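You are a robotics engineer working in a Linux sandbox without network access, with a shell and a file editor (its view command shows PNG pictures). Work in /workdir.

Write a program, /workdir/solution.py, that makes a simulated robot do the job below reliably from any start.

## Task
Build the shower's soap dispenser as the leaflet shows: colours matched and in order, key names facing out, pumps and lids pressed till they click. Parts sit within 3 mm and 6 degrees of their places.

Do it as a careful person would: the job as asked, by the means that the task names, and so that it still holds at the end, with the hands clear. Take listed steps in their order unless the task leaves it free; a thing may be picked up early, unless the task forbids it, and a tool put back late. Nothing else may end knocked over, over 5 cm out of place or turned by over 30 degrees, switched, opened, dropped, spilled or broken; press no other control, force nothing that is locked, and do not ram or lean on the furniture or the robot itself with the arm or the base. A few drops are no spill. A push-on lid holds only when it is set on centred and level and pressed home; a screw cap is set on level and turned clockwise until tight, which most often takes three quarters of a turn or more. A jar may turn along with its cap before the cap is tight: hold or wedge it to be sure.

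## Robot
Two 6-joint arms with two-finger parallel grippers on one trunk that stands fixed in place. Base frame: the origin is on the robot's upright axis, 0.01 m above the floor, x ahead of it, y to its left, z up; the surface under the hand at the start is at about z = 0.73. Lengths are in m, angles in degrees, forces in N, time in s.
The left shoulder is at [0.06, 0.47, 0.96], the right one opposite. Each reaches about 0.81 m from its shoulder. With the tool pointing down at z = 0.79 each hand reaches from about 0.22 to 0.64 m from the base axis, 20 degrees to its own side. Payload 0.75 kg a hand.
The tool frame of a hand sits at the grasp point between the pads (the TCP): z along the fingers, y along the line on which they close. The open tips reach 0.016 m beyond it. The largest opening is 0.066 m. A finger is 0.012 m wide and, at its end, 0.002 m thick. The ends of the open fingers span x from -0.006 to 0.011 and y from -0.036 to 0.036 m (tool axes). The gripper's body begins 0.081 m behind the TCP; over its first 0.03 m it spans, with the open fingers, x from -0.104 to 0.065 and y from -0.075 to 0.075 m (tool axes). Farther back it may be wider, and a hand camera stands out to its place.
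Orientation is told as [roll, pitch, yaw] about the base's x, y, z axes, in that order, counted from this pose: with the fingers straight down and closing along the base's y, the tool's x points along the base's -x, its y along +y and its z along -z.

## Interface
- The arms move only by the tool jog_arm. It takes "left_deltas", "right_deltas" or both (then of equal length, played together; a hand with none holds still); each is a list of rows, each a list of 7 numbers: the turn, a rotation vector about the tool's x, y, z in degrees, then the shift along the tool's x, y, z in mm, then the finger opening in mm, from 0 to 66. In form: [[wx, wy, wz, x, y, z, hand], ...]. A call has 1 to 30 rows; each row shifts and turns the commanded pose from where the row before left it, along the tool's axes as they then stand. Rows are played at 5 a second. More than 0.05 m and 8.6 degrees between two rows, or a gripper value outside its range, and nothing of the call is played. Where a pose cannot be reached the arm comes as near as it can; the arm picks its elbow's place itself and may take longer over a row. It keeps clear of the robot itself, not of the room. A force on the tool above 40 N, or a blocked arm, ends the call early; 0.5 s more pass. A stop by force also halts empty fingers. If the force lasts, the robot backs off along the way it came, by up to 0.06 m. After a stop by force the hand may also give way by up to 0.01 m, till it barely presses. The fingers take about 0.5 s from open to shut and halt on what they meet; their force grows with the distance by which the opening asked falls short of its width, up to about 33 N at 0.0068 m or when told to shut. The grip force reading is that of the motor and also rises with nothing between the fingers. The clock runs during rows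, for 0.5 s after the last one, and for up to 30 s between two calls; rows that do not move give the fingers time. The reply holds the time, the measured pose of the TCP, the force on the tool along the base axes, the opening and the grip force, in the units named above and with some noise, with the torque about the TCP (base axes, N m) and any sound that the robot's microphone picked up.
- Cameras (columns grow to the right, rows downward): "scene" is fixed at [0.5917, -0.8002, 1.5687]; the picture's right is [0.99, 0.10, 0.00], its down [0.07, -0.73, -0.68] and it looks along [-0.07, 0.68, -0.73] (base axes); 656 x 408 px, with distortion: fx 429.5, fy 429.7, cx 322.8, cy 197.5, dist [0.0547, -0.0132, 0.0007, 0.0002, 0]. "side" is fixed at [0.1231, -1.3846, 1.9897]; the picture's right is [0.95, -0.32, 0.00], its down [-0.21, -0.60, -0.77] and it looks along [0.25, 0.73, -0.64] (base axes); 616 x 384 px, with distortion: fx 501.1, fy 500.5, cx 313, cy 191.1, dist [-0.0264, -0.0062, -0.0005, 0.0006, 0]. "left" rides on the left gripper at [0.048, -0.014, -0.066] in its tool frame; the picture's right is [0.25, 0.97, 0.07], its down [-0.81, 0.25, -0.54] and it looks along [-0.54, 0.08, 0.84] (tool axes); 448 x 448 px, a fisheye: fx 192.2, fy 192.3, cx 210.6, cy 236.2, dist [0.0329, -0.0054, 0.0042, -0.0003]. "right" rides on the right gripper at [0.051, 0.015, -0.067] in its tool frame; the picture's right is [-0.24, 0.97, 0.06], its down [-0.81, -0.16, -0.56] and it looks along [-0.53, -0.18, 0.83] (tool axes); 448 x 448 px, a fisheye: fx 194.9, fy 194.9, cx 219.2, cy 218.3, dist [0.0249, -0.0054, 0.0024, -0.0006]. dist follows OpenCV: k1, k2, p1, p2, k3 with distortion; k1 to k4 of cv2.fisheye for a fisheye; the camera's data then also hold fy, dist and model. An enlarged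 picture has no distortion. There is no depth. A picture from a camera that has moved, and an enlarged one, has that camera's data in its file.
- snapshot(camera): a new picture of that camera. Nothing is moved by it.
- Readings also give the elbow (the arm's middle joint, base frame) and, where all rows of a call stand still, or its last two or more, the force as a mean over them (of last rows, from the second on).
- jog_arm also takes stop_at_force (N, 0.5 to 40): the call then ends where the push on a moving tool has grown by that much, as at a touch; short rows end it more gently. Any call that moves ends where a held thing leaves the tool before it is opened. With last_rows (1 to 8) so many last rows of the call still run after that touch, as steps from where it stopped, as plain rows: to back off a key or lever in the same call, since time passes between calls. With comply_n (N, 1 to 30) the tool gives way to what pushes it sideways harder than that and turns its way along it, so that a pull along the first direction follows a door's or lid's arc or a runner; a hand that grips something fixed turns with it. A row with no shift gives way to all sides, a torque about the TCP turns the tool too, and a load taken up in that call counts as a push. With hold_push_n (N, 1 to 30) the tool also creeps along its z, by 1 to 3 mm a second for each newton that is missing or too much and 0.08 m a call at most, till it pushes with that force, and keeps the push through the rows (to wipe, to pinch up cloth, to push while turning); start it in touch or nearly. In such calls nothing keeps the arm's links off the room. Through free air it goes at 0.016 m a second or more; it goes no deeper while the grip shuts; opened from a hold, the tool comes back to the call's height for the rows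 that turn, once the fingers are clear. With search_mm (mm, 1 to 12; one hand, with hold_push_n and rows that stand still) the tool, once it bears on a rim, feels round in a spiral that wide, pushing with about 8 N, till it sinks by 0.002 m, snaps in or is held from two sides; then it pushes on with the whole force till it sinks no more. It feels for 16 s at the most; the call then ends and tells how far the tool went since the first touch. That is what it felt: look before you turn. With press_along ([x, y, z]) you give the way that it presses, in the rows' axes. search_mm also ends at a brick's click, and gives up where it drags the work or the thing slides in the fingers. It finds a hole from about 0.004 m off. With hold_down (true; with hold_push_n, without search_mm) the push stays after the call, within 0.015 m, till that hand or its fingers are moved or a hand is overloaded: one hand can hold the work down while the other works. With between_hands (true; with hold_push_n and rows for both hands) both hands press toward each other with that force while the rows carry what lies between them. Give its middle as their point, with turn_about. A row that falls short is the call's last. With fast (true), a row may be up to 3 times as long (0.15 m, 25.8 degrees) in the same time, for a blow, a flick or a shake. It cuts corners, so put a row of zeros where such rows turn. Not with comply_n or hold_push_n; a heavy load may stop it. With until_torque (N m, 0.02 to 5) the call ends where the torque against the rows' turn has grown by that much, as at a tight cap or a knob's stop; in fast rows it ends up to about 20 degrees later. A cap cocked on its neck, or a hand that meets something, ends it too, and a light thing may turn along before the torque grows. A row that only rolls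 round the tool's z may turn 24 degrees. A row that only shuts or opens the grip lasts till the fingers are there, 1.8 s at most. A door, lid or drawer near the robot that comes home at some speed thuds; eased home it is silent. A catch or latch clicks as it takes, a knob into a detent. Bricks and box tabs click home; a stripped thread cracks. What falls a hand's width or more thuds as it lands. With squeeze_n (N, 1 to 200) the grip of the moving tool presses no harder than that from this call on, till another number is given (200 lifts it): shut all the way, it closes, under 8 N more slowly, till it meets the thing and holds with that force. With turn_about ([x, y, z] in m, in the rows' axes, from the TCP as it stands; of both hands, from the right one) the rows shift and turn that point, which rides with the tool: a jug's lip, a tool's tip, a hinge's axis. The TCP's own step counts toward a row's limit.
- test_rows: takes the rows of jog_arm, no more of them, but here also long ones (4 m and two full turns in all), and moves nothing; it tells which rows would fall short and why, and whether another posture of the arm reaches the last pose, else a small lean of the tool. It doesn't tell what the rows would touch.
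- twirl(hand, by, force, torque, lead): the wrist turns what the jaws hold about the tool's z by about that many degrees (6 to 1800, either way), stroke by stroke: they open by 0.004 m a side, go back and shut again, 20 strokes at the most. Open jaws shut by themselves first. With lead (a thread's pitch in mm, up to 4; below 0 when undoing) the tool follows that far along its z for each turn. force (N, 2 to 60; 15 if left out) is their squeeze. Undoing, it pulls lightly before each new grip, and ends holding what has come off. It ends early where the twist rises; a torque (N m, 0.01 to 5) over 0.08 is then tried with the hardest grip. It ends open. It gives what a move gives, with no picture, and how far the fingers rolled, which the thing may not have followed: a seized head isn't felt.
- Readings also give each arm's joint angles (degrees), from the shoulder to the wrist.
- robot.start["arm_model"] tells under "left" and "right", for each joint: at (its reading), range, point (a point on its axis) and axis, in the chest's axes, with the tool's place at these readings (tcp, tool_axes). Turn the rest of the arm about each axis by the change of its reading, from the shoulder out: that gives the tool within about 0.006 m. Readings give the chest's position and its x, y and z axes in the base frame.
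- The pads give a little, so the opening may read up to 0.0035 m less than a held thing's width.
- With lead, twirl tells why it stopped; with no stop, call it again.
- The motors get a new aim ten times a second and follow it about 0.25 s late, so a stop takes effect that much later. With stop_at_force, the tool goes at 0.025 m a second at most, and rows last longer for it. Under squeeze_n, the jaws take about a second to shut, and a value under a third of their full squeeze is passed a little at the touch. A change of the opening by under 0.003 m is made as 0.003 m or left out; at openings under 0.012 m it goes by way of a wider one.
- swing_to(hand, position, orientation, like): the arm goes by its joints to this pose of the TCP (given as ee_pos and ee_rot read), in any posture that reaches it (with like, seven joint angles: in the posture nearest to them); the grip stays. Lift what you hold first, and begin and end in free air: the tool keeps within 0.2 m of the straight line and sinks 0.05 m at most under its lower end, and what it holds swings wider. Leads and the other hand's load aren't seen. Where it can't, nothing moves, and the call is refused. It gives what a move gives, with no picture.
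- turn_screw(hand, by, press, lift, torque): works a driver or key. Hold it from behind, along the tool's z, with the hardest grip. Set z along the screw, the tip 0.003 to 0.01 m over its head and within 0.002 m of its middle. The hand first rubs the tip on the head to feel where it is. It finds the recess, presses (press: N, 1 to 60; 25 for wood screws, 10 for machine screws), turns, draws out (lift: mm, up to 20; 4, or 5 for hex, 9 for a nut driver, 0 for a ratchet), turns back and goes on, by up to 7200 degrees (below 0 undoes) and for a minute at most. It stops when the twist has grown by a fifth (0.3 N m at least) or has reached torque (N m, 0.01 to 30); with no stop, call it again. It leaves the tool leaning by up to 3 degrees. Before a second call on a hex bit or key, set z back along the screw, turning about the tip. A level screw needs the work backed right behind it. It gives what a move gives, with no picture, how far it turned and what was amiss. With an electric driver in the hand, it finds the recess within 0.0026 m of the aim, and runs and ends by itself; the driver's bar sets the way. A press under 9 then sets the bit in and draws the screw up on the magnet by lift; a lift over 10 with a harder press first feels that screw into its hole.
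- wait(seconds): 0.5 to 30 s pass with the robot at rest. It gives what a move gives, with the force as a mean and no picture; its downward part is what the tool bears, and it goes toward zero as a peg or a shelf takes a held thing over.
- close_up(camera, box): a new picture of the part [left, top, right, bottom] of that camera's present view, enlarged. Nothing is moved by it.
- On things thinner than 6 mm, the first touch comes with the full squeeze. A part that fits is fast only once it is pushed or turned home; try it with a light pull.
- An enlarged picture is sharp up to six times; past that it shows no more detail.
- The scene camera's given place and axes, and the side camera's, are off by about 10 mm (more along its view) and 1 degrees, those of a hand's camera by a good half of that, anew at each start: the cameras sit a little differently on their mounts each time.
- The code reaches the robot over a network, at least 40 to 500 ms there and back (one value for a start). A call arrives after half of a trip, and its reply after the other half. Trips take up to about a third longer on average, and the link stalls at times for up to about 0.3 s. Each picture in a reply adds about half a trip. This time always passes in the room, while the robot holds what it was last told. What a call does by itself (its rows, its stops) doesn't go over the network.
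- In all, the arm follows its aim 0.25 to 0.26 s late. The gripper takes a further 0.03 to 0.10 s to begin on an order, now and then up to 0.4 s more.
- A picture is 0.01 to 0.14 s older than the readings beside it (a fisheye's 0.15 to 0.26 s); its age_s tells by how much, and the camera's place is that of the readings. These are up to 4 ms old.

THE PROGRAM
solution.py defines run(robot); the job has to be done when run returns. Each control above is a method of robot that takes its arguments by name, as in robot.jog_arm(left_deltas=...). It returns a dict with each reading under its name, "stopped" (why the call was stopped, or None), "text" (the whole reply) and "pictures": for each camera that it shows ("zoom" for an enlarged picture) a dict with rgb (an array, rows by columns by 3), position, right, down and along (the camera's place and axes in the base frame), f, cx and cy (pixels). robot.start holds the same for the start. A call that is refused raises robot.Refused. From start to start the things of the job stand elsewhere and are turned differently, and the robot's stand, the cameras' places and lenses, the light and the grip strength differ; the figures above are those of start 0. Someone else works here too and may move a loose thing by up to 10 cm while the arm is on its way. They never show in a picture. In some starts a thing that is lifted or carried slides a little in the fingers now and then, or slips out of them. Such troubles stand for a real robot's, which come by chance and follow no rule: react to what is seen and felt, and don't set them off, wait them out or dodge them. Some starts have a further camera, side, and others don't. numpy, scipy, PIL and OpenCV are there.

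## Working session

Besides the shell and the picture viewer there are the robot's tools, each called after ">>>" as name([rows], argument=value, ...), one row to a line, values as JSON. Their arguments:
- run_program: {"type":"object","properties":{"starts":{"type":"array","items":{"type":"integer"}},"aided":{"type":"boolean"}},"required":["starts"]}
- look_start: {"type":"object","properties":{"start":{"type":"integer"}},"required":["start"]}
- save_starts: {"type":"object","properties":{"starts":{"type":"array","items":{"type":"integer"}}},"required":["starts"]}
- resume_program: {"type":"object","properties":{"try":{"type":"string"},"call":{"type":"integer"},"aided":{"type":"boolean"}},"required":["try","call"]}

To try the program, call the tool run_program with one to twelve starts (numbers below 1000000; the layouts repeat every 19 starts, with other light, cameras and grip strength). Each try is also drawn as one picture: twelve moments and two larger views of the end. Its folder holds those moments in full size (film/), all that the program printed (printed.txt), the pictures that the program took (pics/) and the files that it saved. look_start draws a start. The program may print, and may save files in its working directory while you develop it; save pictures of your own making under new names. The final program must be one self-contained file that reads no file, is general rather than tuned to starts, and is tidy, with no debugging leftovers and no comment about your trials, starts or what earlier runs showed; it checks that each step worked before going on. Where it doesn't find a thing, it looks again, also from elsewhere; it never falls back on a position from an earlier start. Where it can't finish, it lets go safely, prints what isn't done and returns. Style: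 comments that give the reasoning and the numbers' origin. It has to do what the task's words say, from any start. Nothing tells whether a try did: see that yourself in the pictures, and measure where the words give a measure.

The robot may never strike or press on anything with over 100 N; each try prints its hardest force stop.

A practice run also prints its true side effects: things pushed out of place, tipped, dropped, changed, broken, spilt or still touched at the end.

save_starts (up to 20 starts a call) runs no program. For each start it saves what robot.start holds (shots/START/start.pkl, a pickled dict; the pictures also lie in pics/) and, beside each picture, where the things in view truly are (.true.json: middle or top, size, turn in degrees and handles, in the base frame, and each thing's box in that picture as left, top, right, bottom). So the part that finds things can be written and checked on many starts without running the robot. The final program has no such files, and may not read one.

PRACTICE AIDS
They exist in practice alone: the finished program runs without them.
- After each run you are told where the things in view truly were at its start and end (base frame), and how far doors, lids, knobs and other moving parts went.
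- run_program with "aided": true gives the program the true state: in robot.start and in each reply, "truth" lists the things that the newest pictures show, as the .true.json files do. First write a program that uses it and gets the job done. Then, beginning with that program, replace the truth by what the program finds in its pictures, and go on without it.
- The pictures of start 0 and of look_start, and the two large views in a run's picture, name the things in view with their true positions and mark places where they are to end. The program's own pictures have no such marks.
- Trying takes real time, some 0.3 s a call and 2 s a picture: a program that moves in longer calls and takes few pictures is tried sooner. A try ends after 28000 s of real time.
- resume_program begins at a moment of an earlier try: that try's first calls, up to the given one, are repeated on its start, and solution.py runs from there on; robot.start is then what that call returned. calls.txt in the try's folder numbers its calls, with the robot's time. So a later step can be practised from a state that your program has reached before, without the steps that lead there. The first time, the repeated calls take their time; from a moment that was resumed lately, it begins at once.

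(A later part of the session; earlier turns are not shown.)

View /workdir/pics/a.png

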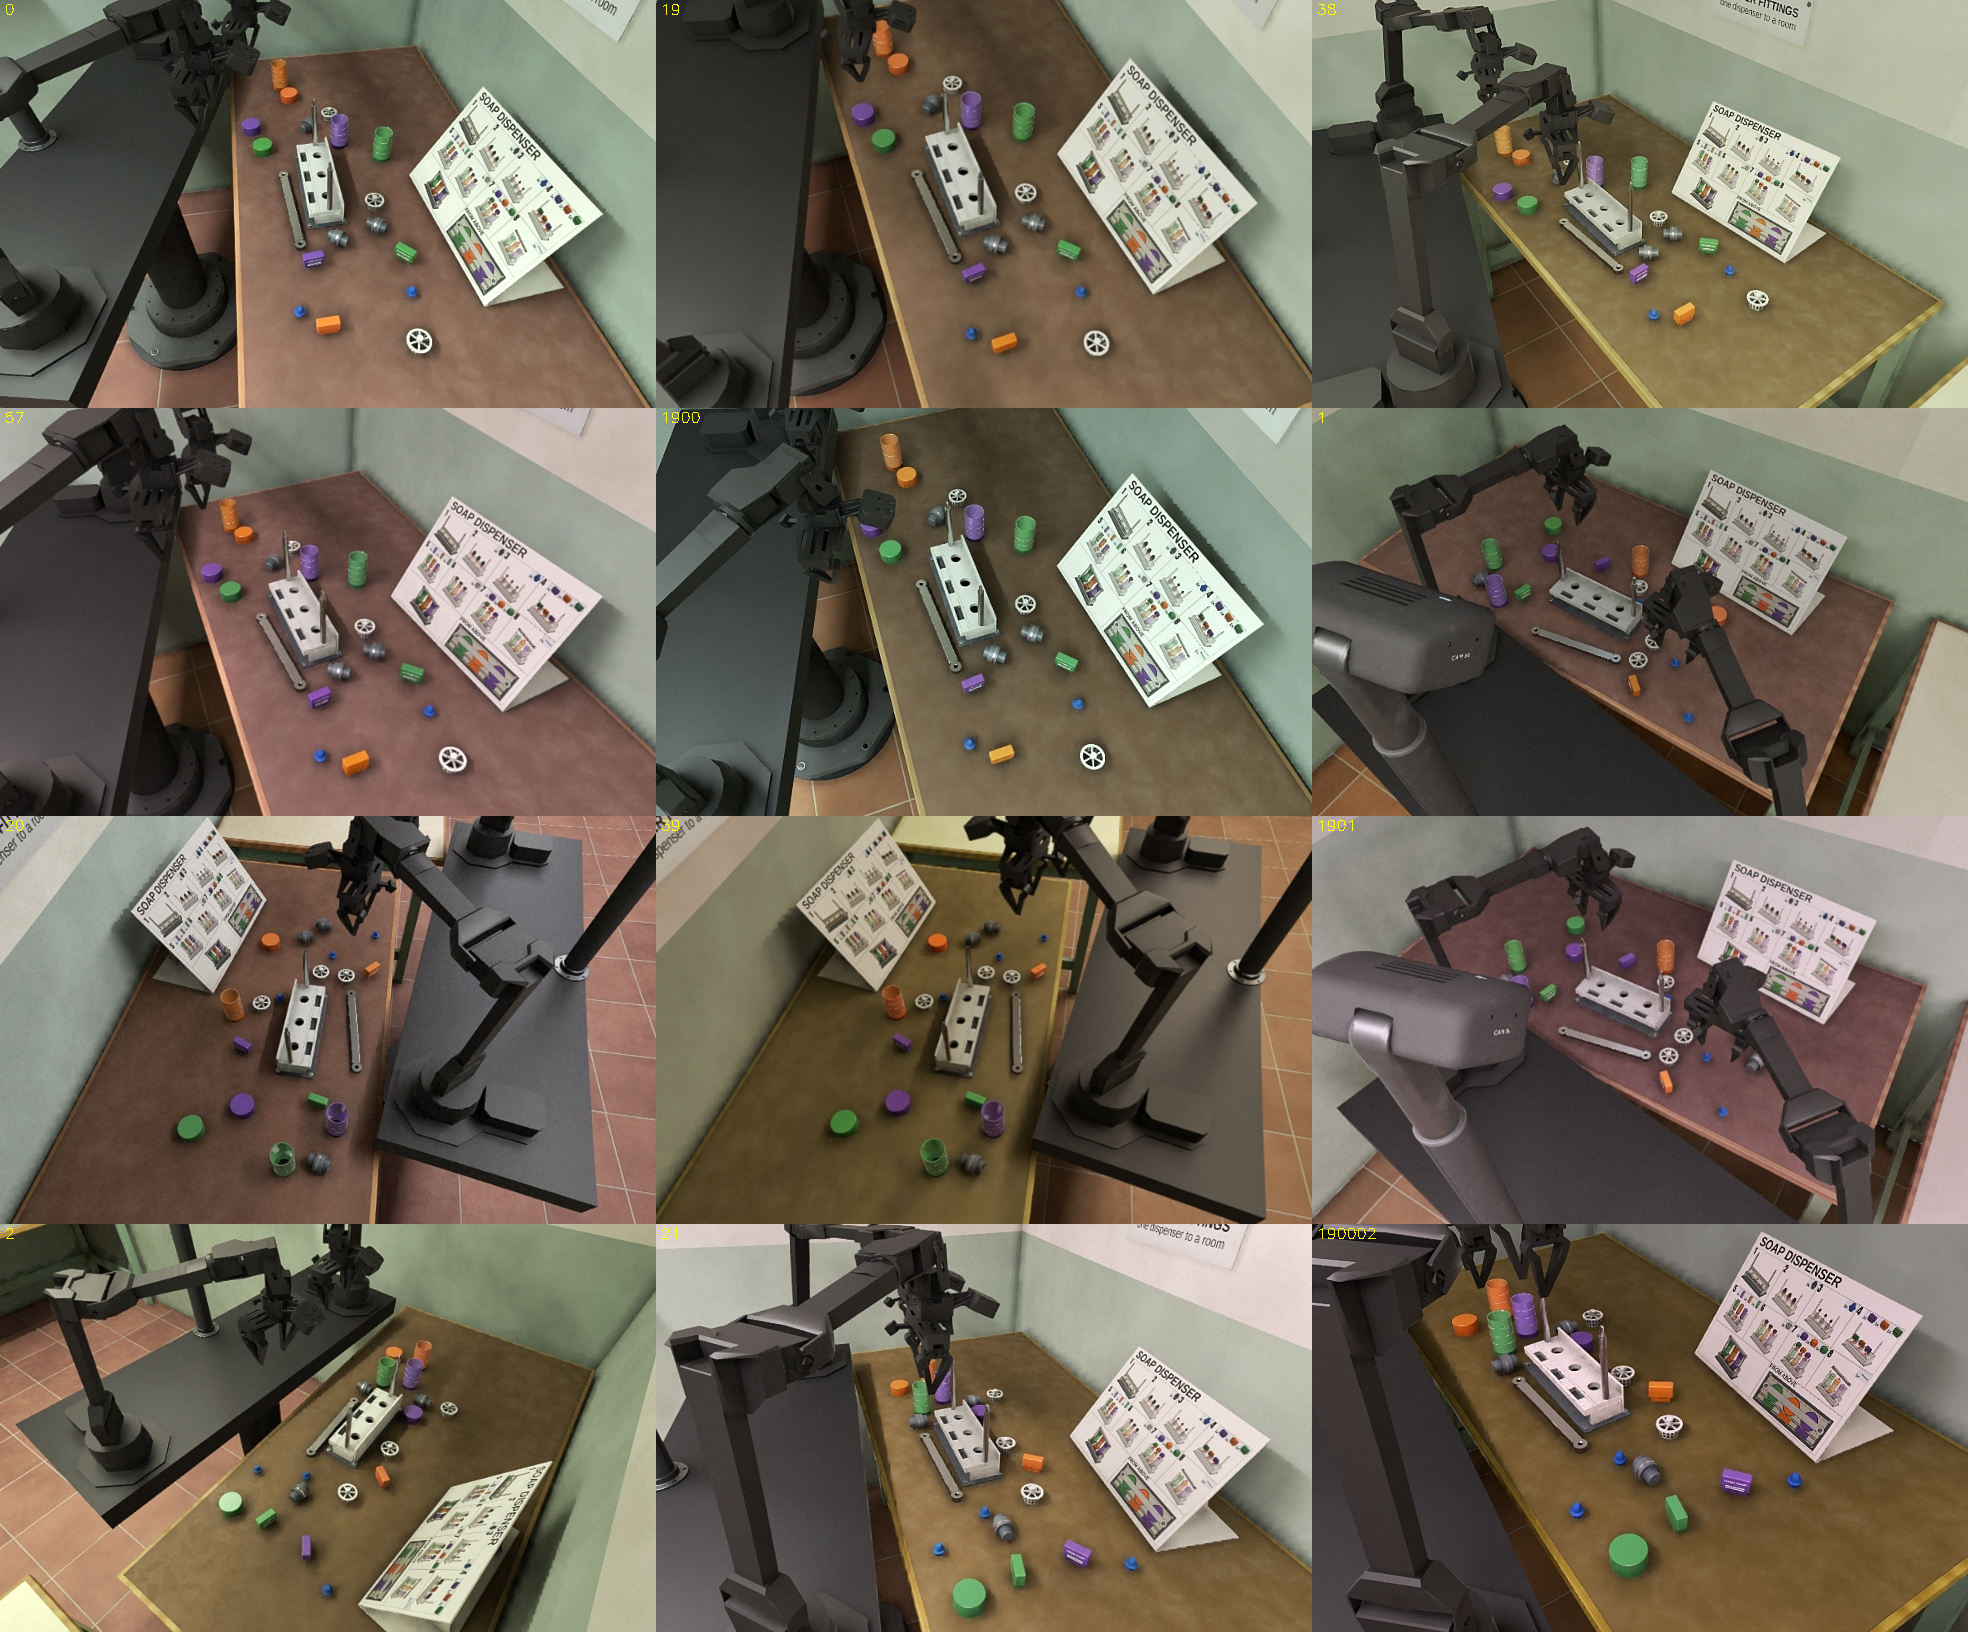

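```bash
cd /workdir && ls -la . src dev runs && cat src/a_geom.py src/b_shape.py src/c_view.py
```

```text
.:
total 40
drwxr-xr-x  8 agent agent 4096 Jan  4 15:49 .
drwxr-xr-x 22 root  root  4096 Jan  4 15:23 ..
drwxr-xr-x  2 agent agent 4096 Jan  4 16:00 dev
drwxr-xr-x  2 agent agent 4096 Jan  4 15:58 pics
drwxr-xr-x 12 agent agent 4096 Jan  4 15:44 runs
drwxr-xr-x 30 agent agent 4096 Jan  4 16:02 shots
-rw-r--r--  1 agent agent 5491 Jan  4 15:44 solution.py
drwxr-xr-x  2 agent agent 4096 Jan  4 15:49 src
drwxr-xr-x  3 agent agent 4096 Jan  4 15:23 start0

dev:
total 256
drwxr-xr-x 2 agent agent  4096 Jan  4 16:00 .
drwxr-xr-x 8 agent agent  4096 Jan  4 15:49 ..
-rw-r--r-- 1 agent agent  7945 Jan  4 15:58 c10.txt
-rw-r--r-- 1 agent agent  7653 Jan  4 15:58 c4.txt
-rw-r--r-- 1 agent agent 69518 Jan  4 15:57 cal0.pkl
-rw-r--r-- 1 agent agent 69518 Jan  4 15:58 cal10.pkl
-rw-r--r-- 1 agent agent 69518 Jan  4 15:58 cal4.pkl
-rw-r--r-- 1 agent agent  3659 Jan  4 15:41 lib0.py
-rw-r--r-- 1 agent agent  3712 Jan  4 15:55 models0.py
-rw-r--r-- 1 agent agent   894 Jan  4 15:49 t1.py
-rw-r--r-- 1 agent agent  3764 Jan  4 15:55 t2.py
-rw-r--r-- 1 agent agent  2361 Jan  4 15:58 t3.py
-rw-r--r-- 1 agent agent  1372 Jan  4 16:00 t4.py
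-rw-r--r-- 1 agent agent  1745 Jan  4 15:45 util.py

runs:
total 48
drwxr-xr-x 12 agent agent 4096 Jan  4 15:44 .
drwxr-xr-x  8 agent agent 4096 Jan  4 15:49 ..
drwxr-xr-x  4 agent agent 4096 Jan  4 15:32 002_start0
drwxr-xr-x  4 agent agent 4096 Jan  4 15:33 003_start0
drwxr-xr-x  4 agent agent 4096 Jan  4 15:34 004_start0
drwxr-xr-x  3 agent agent 4096 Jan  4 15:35 005_start10
drwxr-xr-x  4 agent agent 4096 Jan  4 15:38 006_start0
drwxr-xr-x  4 agent agent 4096 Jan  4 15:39 007_start0
drwxr-xr-x  4 agent agent 4096 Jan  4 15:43 008_start0
drwxr-xr-x  4 agent agent 4096 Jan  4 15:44 008_start10
drwxr-xr-x  4 agent agent 4096 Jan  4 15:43 008_start4
drwxr-xr-x  4 agent agent 4096 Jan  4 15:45 009_start0

src:
total 32
drwxr-xr-x 2 agent agent 4096 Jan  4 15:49 .
drwxr-xr-x 8 agent agent 4096 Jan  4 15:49 ..
-rw-r--r-- 1 agent agent 1209 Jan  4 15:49 a_geom.py
-rw-r--r-- 1 agent agent 5925 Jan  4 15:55 b_shape.py
-rw-r--r-- 1 agent agent 9990 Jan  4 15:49 c_view.py
import itertools

import cv2
import numpy as np
from scipy.spatial.transform import Rotation

MM = 0.001
DEG = np.pi / 180
EX, EY, EZ = np.eye(3)


# ---------------------------------------------------------------- geometry

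def turn(vector):
    """Rotation matrix of a rotation vector (radians)."""
    return cv2.Rodrigues(np.asarray(vector, float))[0]


def turn_vector(matrix):
    return Rotation.from_matrix(matrix[..., :3, :3]).as_rotvec()


def frame(rotation=np.eye(3), place=(0, 0, 0)):
    pose = np.eye(4)
    pose[:3, :3], pose[:3, 3] = rotation, place
    return pose


def shift(*place):
    return frame(place=place)


def spin(axis, angle):
    return frame(turn(axis * angle))


def inverse(pose):
    return frame(pose[:3, :3].T, -pose[:3, :3].T @ pose[:3, 3])


def carry(pose, points):
    return np.asarray(points) @ pose[:3, :3].T + pose[:3, 3]


def norm(vectors):
    return np.linalg.norm(vectors, axis=-1)


def unit(vectors):
    return vectors / (norm(vectors)[..., None] + 1e-12)


def difference(start, end):
    """Turn and shift that lead from one pose to another, in the axes of the first."""
    step = inverse(start) @ end
    return np.r_[turn_vector(step), step[:3, 3]]


class Shape:
    """A rigid thing as edges (to find it in pictures) and solids (to hide and to hit)."""

    def __init__(self, spacing=3):
        self.spacing = spacing
        self.points, self.tangents = np.zeros((0, 3)), np.zeros((0, 3))
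        self.flanks = np.zeros((0, 5))      # x, y, z, radius, slope: outline points of turned parts
        self.fillets = np.zeros((0, 10))    # point, two face normals, radius: rounded box edges
        self.cones = np.zeros((0, 6))       # x, y, lower radius and z, upper radius and z
        self.boxes = np.zeros((0, 2, 3))    # lower and upper corner

    def steps(self, length):
        count = max(1, int(round(length / self.spacing)))
        return ((np.arange(count) + 0.5) / count)[:, None]

    def add_edge(self, points, tangents):
        self.points = np.vstack([self.points, points * MM])
        self.tangents = np.vstack([self.tangents, np.broadcast_to(tangents, points.shape)])

    def line(self, *corners):
        corners = np.array(corners, float)
        for a, b in zip(corners, corners[1:]):
            self.add_edge(a + self.steps(norm(b - a)) * (b - a), unit(b - a))
        return self

    def rings(self, *rings, x=0, y=0):
        for radius, z in rings:
            angle = 2 * np.pi * self.steps(max(2 * np.pi * radius, 16 * self.spacing))
            outward = np.cos(angle) * EX + np.sin(angle) * EY
            self.add_edge(radius * outward + (x, y, z), np.cross(EZ, outward))
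        return self

    def cone(self, low, high, x=0, y=0, outline=True):
        (r0, z0), (r1, z1) = low, high
        self.cones = np.vstack([self.cones, np.array([x, y, r0, z0, r1, z1]) * MM])
        if outline:
            flank = np.array([x, y, z0, r0, 0]) + self.steps(1.5 * (z1 - z0)) * [0, 0, z1 - z0, r1 - r0, 0]
            self.flanks = np.vstack([self.flanks, flank * MM + [0, 0, 0, 0, (r1 - r0) / (z1 - z0)]])
        return self

    def box(self, low, high, fillet=None):
        corners = np.array([low, high], float)
        inset = 0.3 * (fillet or 0) * np.array([[1], [-1]])     # keeps the solid inside its rounded edges
        self.boxes = np.vstack([self.boxes, (corners + inset)[None] * MM])
        if fillet is not None:
            middle, half = corners.mean(0), (corners[1] - corners[0]) / 2 - fillet
            for axis, p, q in itertools.product(range(3), (-1, 1), (-1, 1)):
                along, a, b = np.roll(np.eye(3), -axis, 0) * [[1], [p], [q]]
                points = middle + half * (a + b + (2 * self.steps(2 * half[axis]) - 1) * along)
                rest = np.tile(np.r_[a, b, fillet * MM], (len(points), 1))
                self.fillets = np.vstack([self.fillets, np.hstack([points * MM, rest])])
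        return self

    def edges(self, eye):
        """Points on the edges and outlines, their directions, and which of them show from eye."""
        centre, radius, slope = self.flanks[:, :3], self.flanks[:, 3:4], self.flanks[:, 4:]
        to_eye = eye - centre
        cosine = (radius + slope * to_eye[:, 2:]) / (norm(to_eye[:, :2])[:, None] + 1e-9)
        points, tangents, shown = [self.points], [self.tangents], [np.ones(len(self.points), bool)]
        for side in (-1, 1):
            angle = np.arctan2(to_eye[:, 1:2], to_eye[:, :1]) + side * np.arccos(np.clip(cosine, -1, 1))
            outward = np.cos(angle) * EX + np.sin(angle) * EY
            points.append(centre + radius * outward)
            tangents.append(unit(EZ + slope * outward))
            shown.append(abs(cosine[:, 0]) < 0.95)
        centre, a, b, radius = np.split(self.fillets, [3, 6, 9], axis=1)
        facing_a, facing_b = (((eye - centre) * n).sum(1, keepdims=True) for n in (a, b))
        points.append(centre + radius * unit(a * abs(facing_b) + b * abs(facing_a)))
        tangents.append(np.cross(a, b))
        shown.append((facing_a * facing_b)[:, 0] < 0)
        points = np.vstack(points)
        return points, np.vstack(tangents), np.concatenate(shown) & ~self.hides(eye, points, -0.3 * MM)

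    def hides(self, eye, points, grow):
        """Whether a solid, grown on all sides, lies between eye and each point."""
        ray = (points - eye)[:, None] + 1e-12
        hidden = np.zeros(len(points), bool)
        if len(self.boxes):
            a, b = (self.boxes[:, 0] - grow - eye) / ray, (self.boxes[:, 1] + grow - eye) / ray
            hidden |= (np.minimum(a, b).max(2).clip(0) < np.maximum(a, b).min(2).clip(None, 1)).any(1)
        if len(self.cones):
            x, y, r0, z0, r1, z1 = self.cones.T
            dx, dy, dz = np.moveaxis(ray, 2, 0)
            a, b = (z0 - grow - eye[2]) / dz, (z1 + grow - eye[2]) / dz
            near, far = np.minimum(a, b).clip(0), np.maximum(a, b).clip(None, 1)
            slope = (r1 - r0) / (z1 - z0)
            x, y, r, dr = eye[0] - x, eye[1] - y, r0 + grow + slope * (eye[2] - z0), slope * dz
            deepest = (-(x * dx + y * dy - r * dr) / (dx * dx + dy * dy - dr * dr + 1e-15)).clip(near, far)
            for t in (near, far, deepest):
                hidden |= ((near < far) & (np.hypot(x + t * dx, y + t * dy) < r + t * dr)).any(1)
        return hidden

    def distance(self, points):
        """Distance of points from the solids; below zero inside."""
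        points = points[..., None, :]
        nearest = np.full(points.shape[:-2], np.inf)
        if len(self.boxes):
            gap = np.maximum(self.boxes[:, 0] - points, points - self.boxes[:, 1])
            nearest = (norm(gap.clip(0)) + gap.max(-1).clip(None, 0)).min(-1)
        if len(self.cones):
            x, y, r0, z0, r1, z1 = self.cones.T
            out = np.hypot(points[..., 0] - x, points[..., 1] - y) - np.maximum(r0, r1)
            over = np.maximum(z0 - points[..., 2], points[..., 2] - z1)
            gap = np.hypot(out.clip(0), over.clip(0)) + np.maximum(out, over).clip(None, 0)
            nearest = np.minimum(nearest, gap.min(-1))
        return nearest


# ---------------------------------------------------------------- pictures

class View:
    """One picture with its lens; chain leads from the world to the camera."""

    def __init__(self, picture):
        self.rgb = np.ascontiguousarray(picture["rgb"])
        self.size = np.array(self.rgb.shape[1::-1])
        self.focal = np.array([picture["f"], picture.get("fy", picture["f"])], float)
        self.centre = np.array([picture["cx"], picture["cy"]], float)
        self.fisheye = picture.get("model") == "fisheye"
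        self.dist = np.r_[picture.get("dist", []), np.zeros(5)][:5]
        axes = np.column_stack([picture[name] for name in ("right", "down", "along")])
        self.told = frame(turn(turn_vector(axes)), picture["position"])
        self.chain = [self.told]
        self.blockers = []                  # (shape, chain, margin) of the robot's own parts
        self.gradients = {}

    @property
    def pose(self):
        return product(self.chain)

    def project(self, points):
        """Pixels of points that are given in the camera's frame."""
        xy, z = points[..., :2], points[..., 2:]
        if self.fisheye:
            radius = norm(xy)[..., None] + 1e-12
            angle = np.arctan2(radius, z)
            xy = xy / radius * angle * np.polyval(np.r_[self.dist[3::-1], 1], angle.clip(0, 1.5) ** 2)
        else:
            k1, k2, p1, p2, k3 = self.dist
            xy = xy / z.clip(1e-3)
            r2 = (xy ** 2).sum(-1, keepdims=True).clip(0, 2)
            xy = xy * (np.polyval([k3, k2, k1, 1], r2) + 2 * xy.clip(-2, 2) @ [[p2], [p1]]) + r2 * [p2, p1]
        return xy * self.focal + self.centre

    def inside(self, pixels, border=2):
        inside = ((pixels >= border) & (pixels <= self.size - 1 - border)).all(-1)
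        # A fisheye's image circle ends 1.14 focal lengths from its centre.
        return inside & (norm((pixels - self.centre) / self.focal) < 1.1) if self.fisheye else inside

    def gradient(self, level=0):
        """Colour gradients along columns and rows, of the picture halved `level` times."""
        if level not in self.gradients:
            image = self.rgb.astype(np.float32)
            for _ in range(level):
                image = cv2.pyrDown(image)
            image = cv2.GaussianBlur(image, (0, 0), 0.7)
            self.gradients[level] = [cv2.Scharr(image, -1, *axis) / 32 for axis in ((1, 0), (0, 1))]
        return self.gradients[level]


def edge_score(gx, gy, nx, ny):
    """0..1 for an edge across the normal; half at 4 grey levels a pixel, which is above the grain."""
    across, along = ((gx * nx + gy * ny) ** 2).mean(-1), ((gx * ny - gy * nx) ** 2).mean(-1)
    strength = np.sqrt(np.maximum(across - 4 * along - 1, 0))
    return strength / (strength + 4), np.sqrt(across)


class Unknown:
    """A pose that is to be found: its best value, and what was believed of it beforehand."""

    def __init__(self, pose, degrees, millimetres):
        self.reset(pose, degrees, millimetres)

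    def reset(self, pose, degrees, millimetres):
        self.pose = self.prior = pose
        spread = np.r_[np.ones(3) * degrees * DEG, np.ones(3) * millimetres * MM]
        self.weight = np.diag(spread ** -2.0)


def product(chain):
    pose = np.eye(4)
    for link in chain:
        pose = pose @ getattr(link, "pose", link)
    return pose


class Sighting:
    """A shape in a view: ties the poses in both chains to the edges that the picture shows."""

    def __init__(self, view, shape, chain, blockers=()):
        self.view, self.shape, self.chain, self.blockers = view, shape, chain, list(blockers)

    def in_camera(self):
        return inverse(self.view.pose) @ product(self.chain)

    def outline(self):
        """Choose the model's edge points that should show, with their pixels and normals."""
        pose = self.in_camera()
        eye = inverse(pose)[:3, 3]
        points, tangents, shown = self.shape.edges(eye)
        pixels = self.view.project(carry(pose, points))
        step = self.view.project(carry(pose, points + tangents * MM)) - pixels
        per_mm = self.view.focal[0] * MM / norm(points - eye)
        shown &= self.view.inside(pixels) & (norm(step) > 0.25 * per_mm)
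        for shape, chain, margin in self.blockers + self.view.blockers:
            to_blocker = inverse(product(chain)) @ product(self.chain)
            shown[shown] = ~shape.hides(carry(to_blocker, eye), carry(to_blocker, points[shown]), margin)
        self.shown = shown
        self.points, self.pixels = points[shown], pixels[shown]
        self.normals = unit(step[shown]) @ [[0, 1], [-1, 0]]
        # An edge is found to 0.4 pixels, and the models are true to 0.2 mm.
        self.noise = np.hypot(0.4, 0.2 * per_mm[shown])
        return len(self.points)

    def slide(self, reach):
        """The shift in the picture, up to reach pixels, at which the outline fits best; and its score."""
        if self.outline() < 8:
            return np.zeros(2), 0.0
        level = int(np.clip(np.log2(min(np.ptp(self.pixels, axis=0).max() / 45, reach / 10)), 0, 2))
        reach = int(reach / 2 ** level) + 1
        bins = np.round(np.arctan2(*self.normals.T[::-1]) * 8 / np.pi).astype(int) % 8
        total = np.zeros((2 * reach + 1,) * 2, np.float32)
        pixels = np.round(self.pixels / 2 ** level).astype(int)
        low, high = pixels.min(0), pixels.max(0) + 2 * reach + 1
        gx, gy = (cv2.copyMakeBorder(g, *[reach, reach + 1] * 2, cv2.BORDER_CONSTANT)[low[1]:high[1], low[0]:high[0]]
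                  for g in self.view.gradient(level))
        for b in np.unique(bins):
            score = edge_score(gx, gy, float(np.cos(b * np.pi / 8)), float(np.sin(b * np.pi / 8)))[0]
            score = cv2.GaussianBlur(score, (0, 0), 0.8)
            for u, v in pixels[bins == b] - low:
                total += score[v:v + 2 * reach + 1, u:u + 2 * reach + 1]
        best = np.unravel_index(total.argmax(), total.shape)
        return (np.array(best[::-1]) - reach) * 2.0 ** level, total[best] / len(bins)

    def search(self, reach):
        """Collect the picture's edges along each point's normal."""
        self.offsets, self.scores = np.zeros((2, self.outline(), 1))
        if len(self.points):
            steps = np.arange(-int(reach) - 1, int(reach) + 2)
            track = (self.pixels[:, None] + steps[:, None] * self.normals[:, None]).astype(np.float32)
            gx, gy = (cv2.remap(g, track, None, cv2.INTER_CUBIC) for g in self.view.gradient())
            score, height = edge_score(gx, gy, *self.normals.T[:, :, None, None])
            before, peak, after = height[:, :-2], height[:, 1:-1], height[:, 2:]
            self.scores = score[:, 1:-1] * (peak > before) * (peak >= after)
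            self.offsets = steps[1:-1] + ((after - before) / (2 * (2 * peak - before - after).clip(1e-6))).clip(-1, 1)

    def misfit(self, slack):
        """Each point's distance in pixels from its likeliest edge, and that match's weight."""
        moved = self.view.project(carry(self.in_camera(), self.points)) - self.pixels
        errors = (moved * self.normals).sum(1)[:, None] - self.offsets
        weights = self.scores * np.exp(-0.5 * (errors / np.maximum(slack, 2 * self.noise)[:, None]) ** 2)
        best = np.arange(len(errors)), weights.argmax(1)
        return errors[best], weights[best]

    def quality(self):
        """Share of the expected edge points that lie on an edge."""
        return float((self.misfit(0)[1] > 0.2).sum() / max(len(self.points), 12))

    def slopes(self, free):
        """How each point's error changes with each free pose (turn, then shift, in its own axes)."""
        camera = self.view.pose
        points = carry(self.in_camera(), self.points)
        pixels = self.view.project(points)
        pull = np.column_stack([((self.view.project(points + 1e-5 * axis) - pixels) * self.normals).sum(1) / 1e-5
                                for axis in np.eye(3)])
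        points, pull = carry(camera, points), pull @ camera[:3, :3].T
        slopes = {}
        for sign, chain in ((1, self.chain), (-1, self.view.chain)):
            for i, link in enumerate(chain):
                if isinstance(link, Unknown) and link in free:
                    pose = product(chain[:i + 1])
                    local = sign * pull @ pose[:3, :3]
                    slope = np.hstack([np.cross(carry(inverse(pose), points), local), local])
                    slopes[link] = slopes.get(link, 0) + slope
        return slopes


def fit(sightings, free, slacks=(6, 3, 1.5, 0)):
    """Move the free poses till the models' edges lie on the pictures'; returns their covariance."""
    slots = {unknown: np.arange(6 * i, 6 * i + 6) for i, unknown in enumerate(free)}
    for slack in slacks:
        for sighting in sightings:
            sighting.search(2.5 * slack + 4)
        for _ in range(4):
            matrix, vector = np.zeros((6 * len(free),) * 2), np.zeros(6 * len(free))
            for unknown, slot in slots.items():
                matrix[np.ix_(slot, slot)] = unknown.weight
                vector[slot] = unknown.weight @ difference(unknown.prior, unknown.pose)
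            for sighting in sightings:
                slopes = sighting.slopes(slots)
                if slopes and len(sighting.points):
                    errors, weights = sighting.misfit(slack)
                    # Neighbouring points err alike, so six of them count as one.
                    weights = weights / np.maximum(slack / 2, sighting.noise) ** 2 / 6
                    slot, slope = np.concatenate([slots[u] for u in slopes]), np.hstack(list(slopes.values()))
                    matrix[np.ix_(slot, slot)] += slope.T * weights @ slope
                    vector[slot] += slope.T @ (weights * errors)
            step = -np.linalg.solve(matrix, vector)
            for unknown, slot in slots.items():
                unknown.pose = unknown.pose @ frame(turn(step[slot[:3]]), step[slot[3:]])
    return np.linalg.inv(matrix)
```

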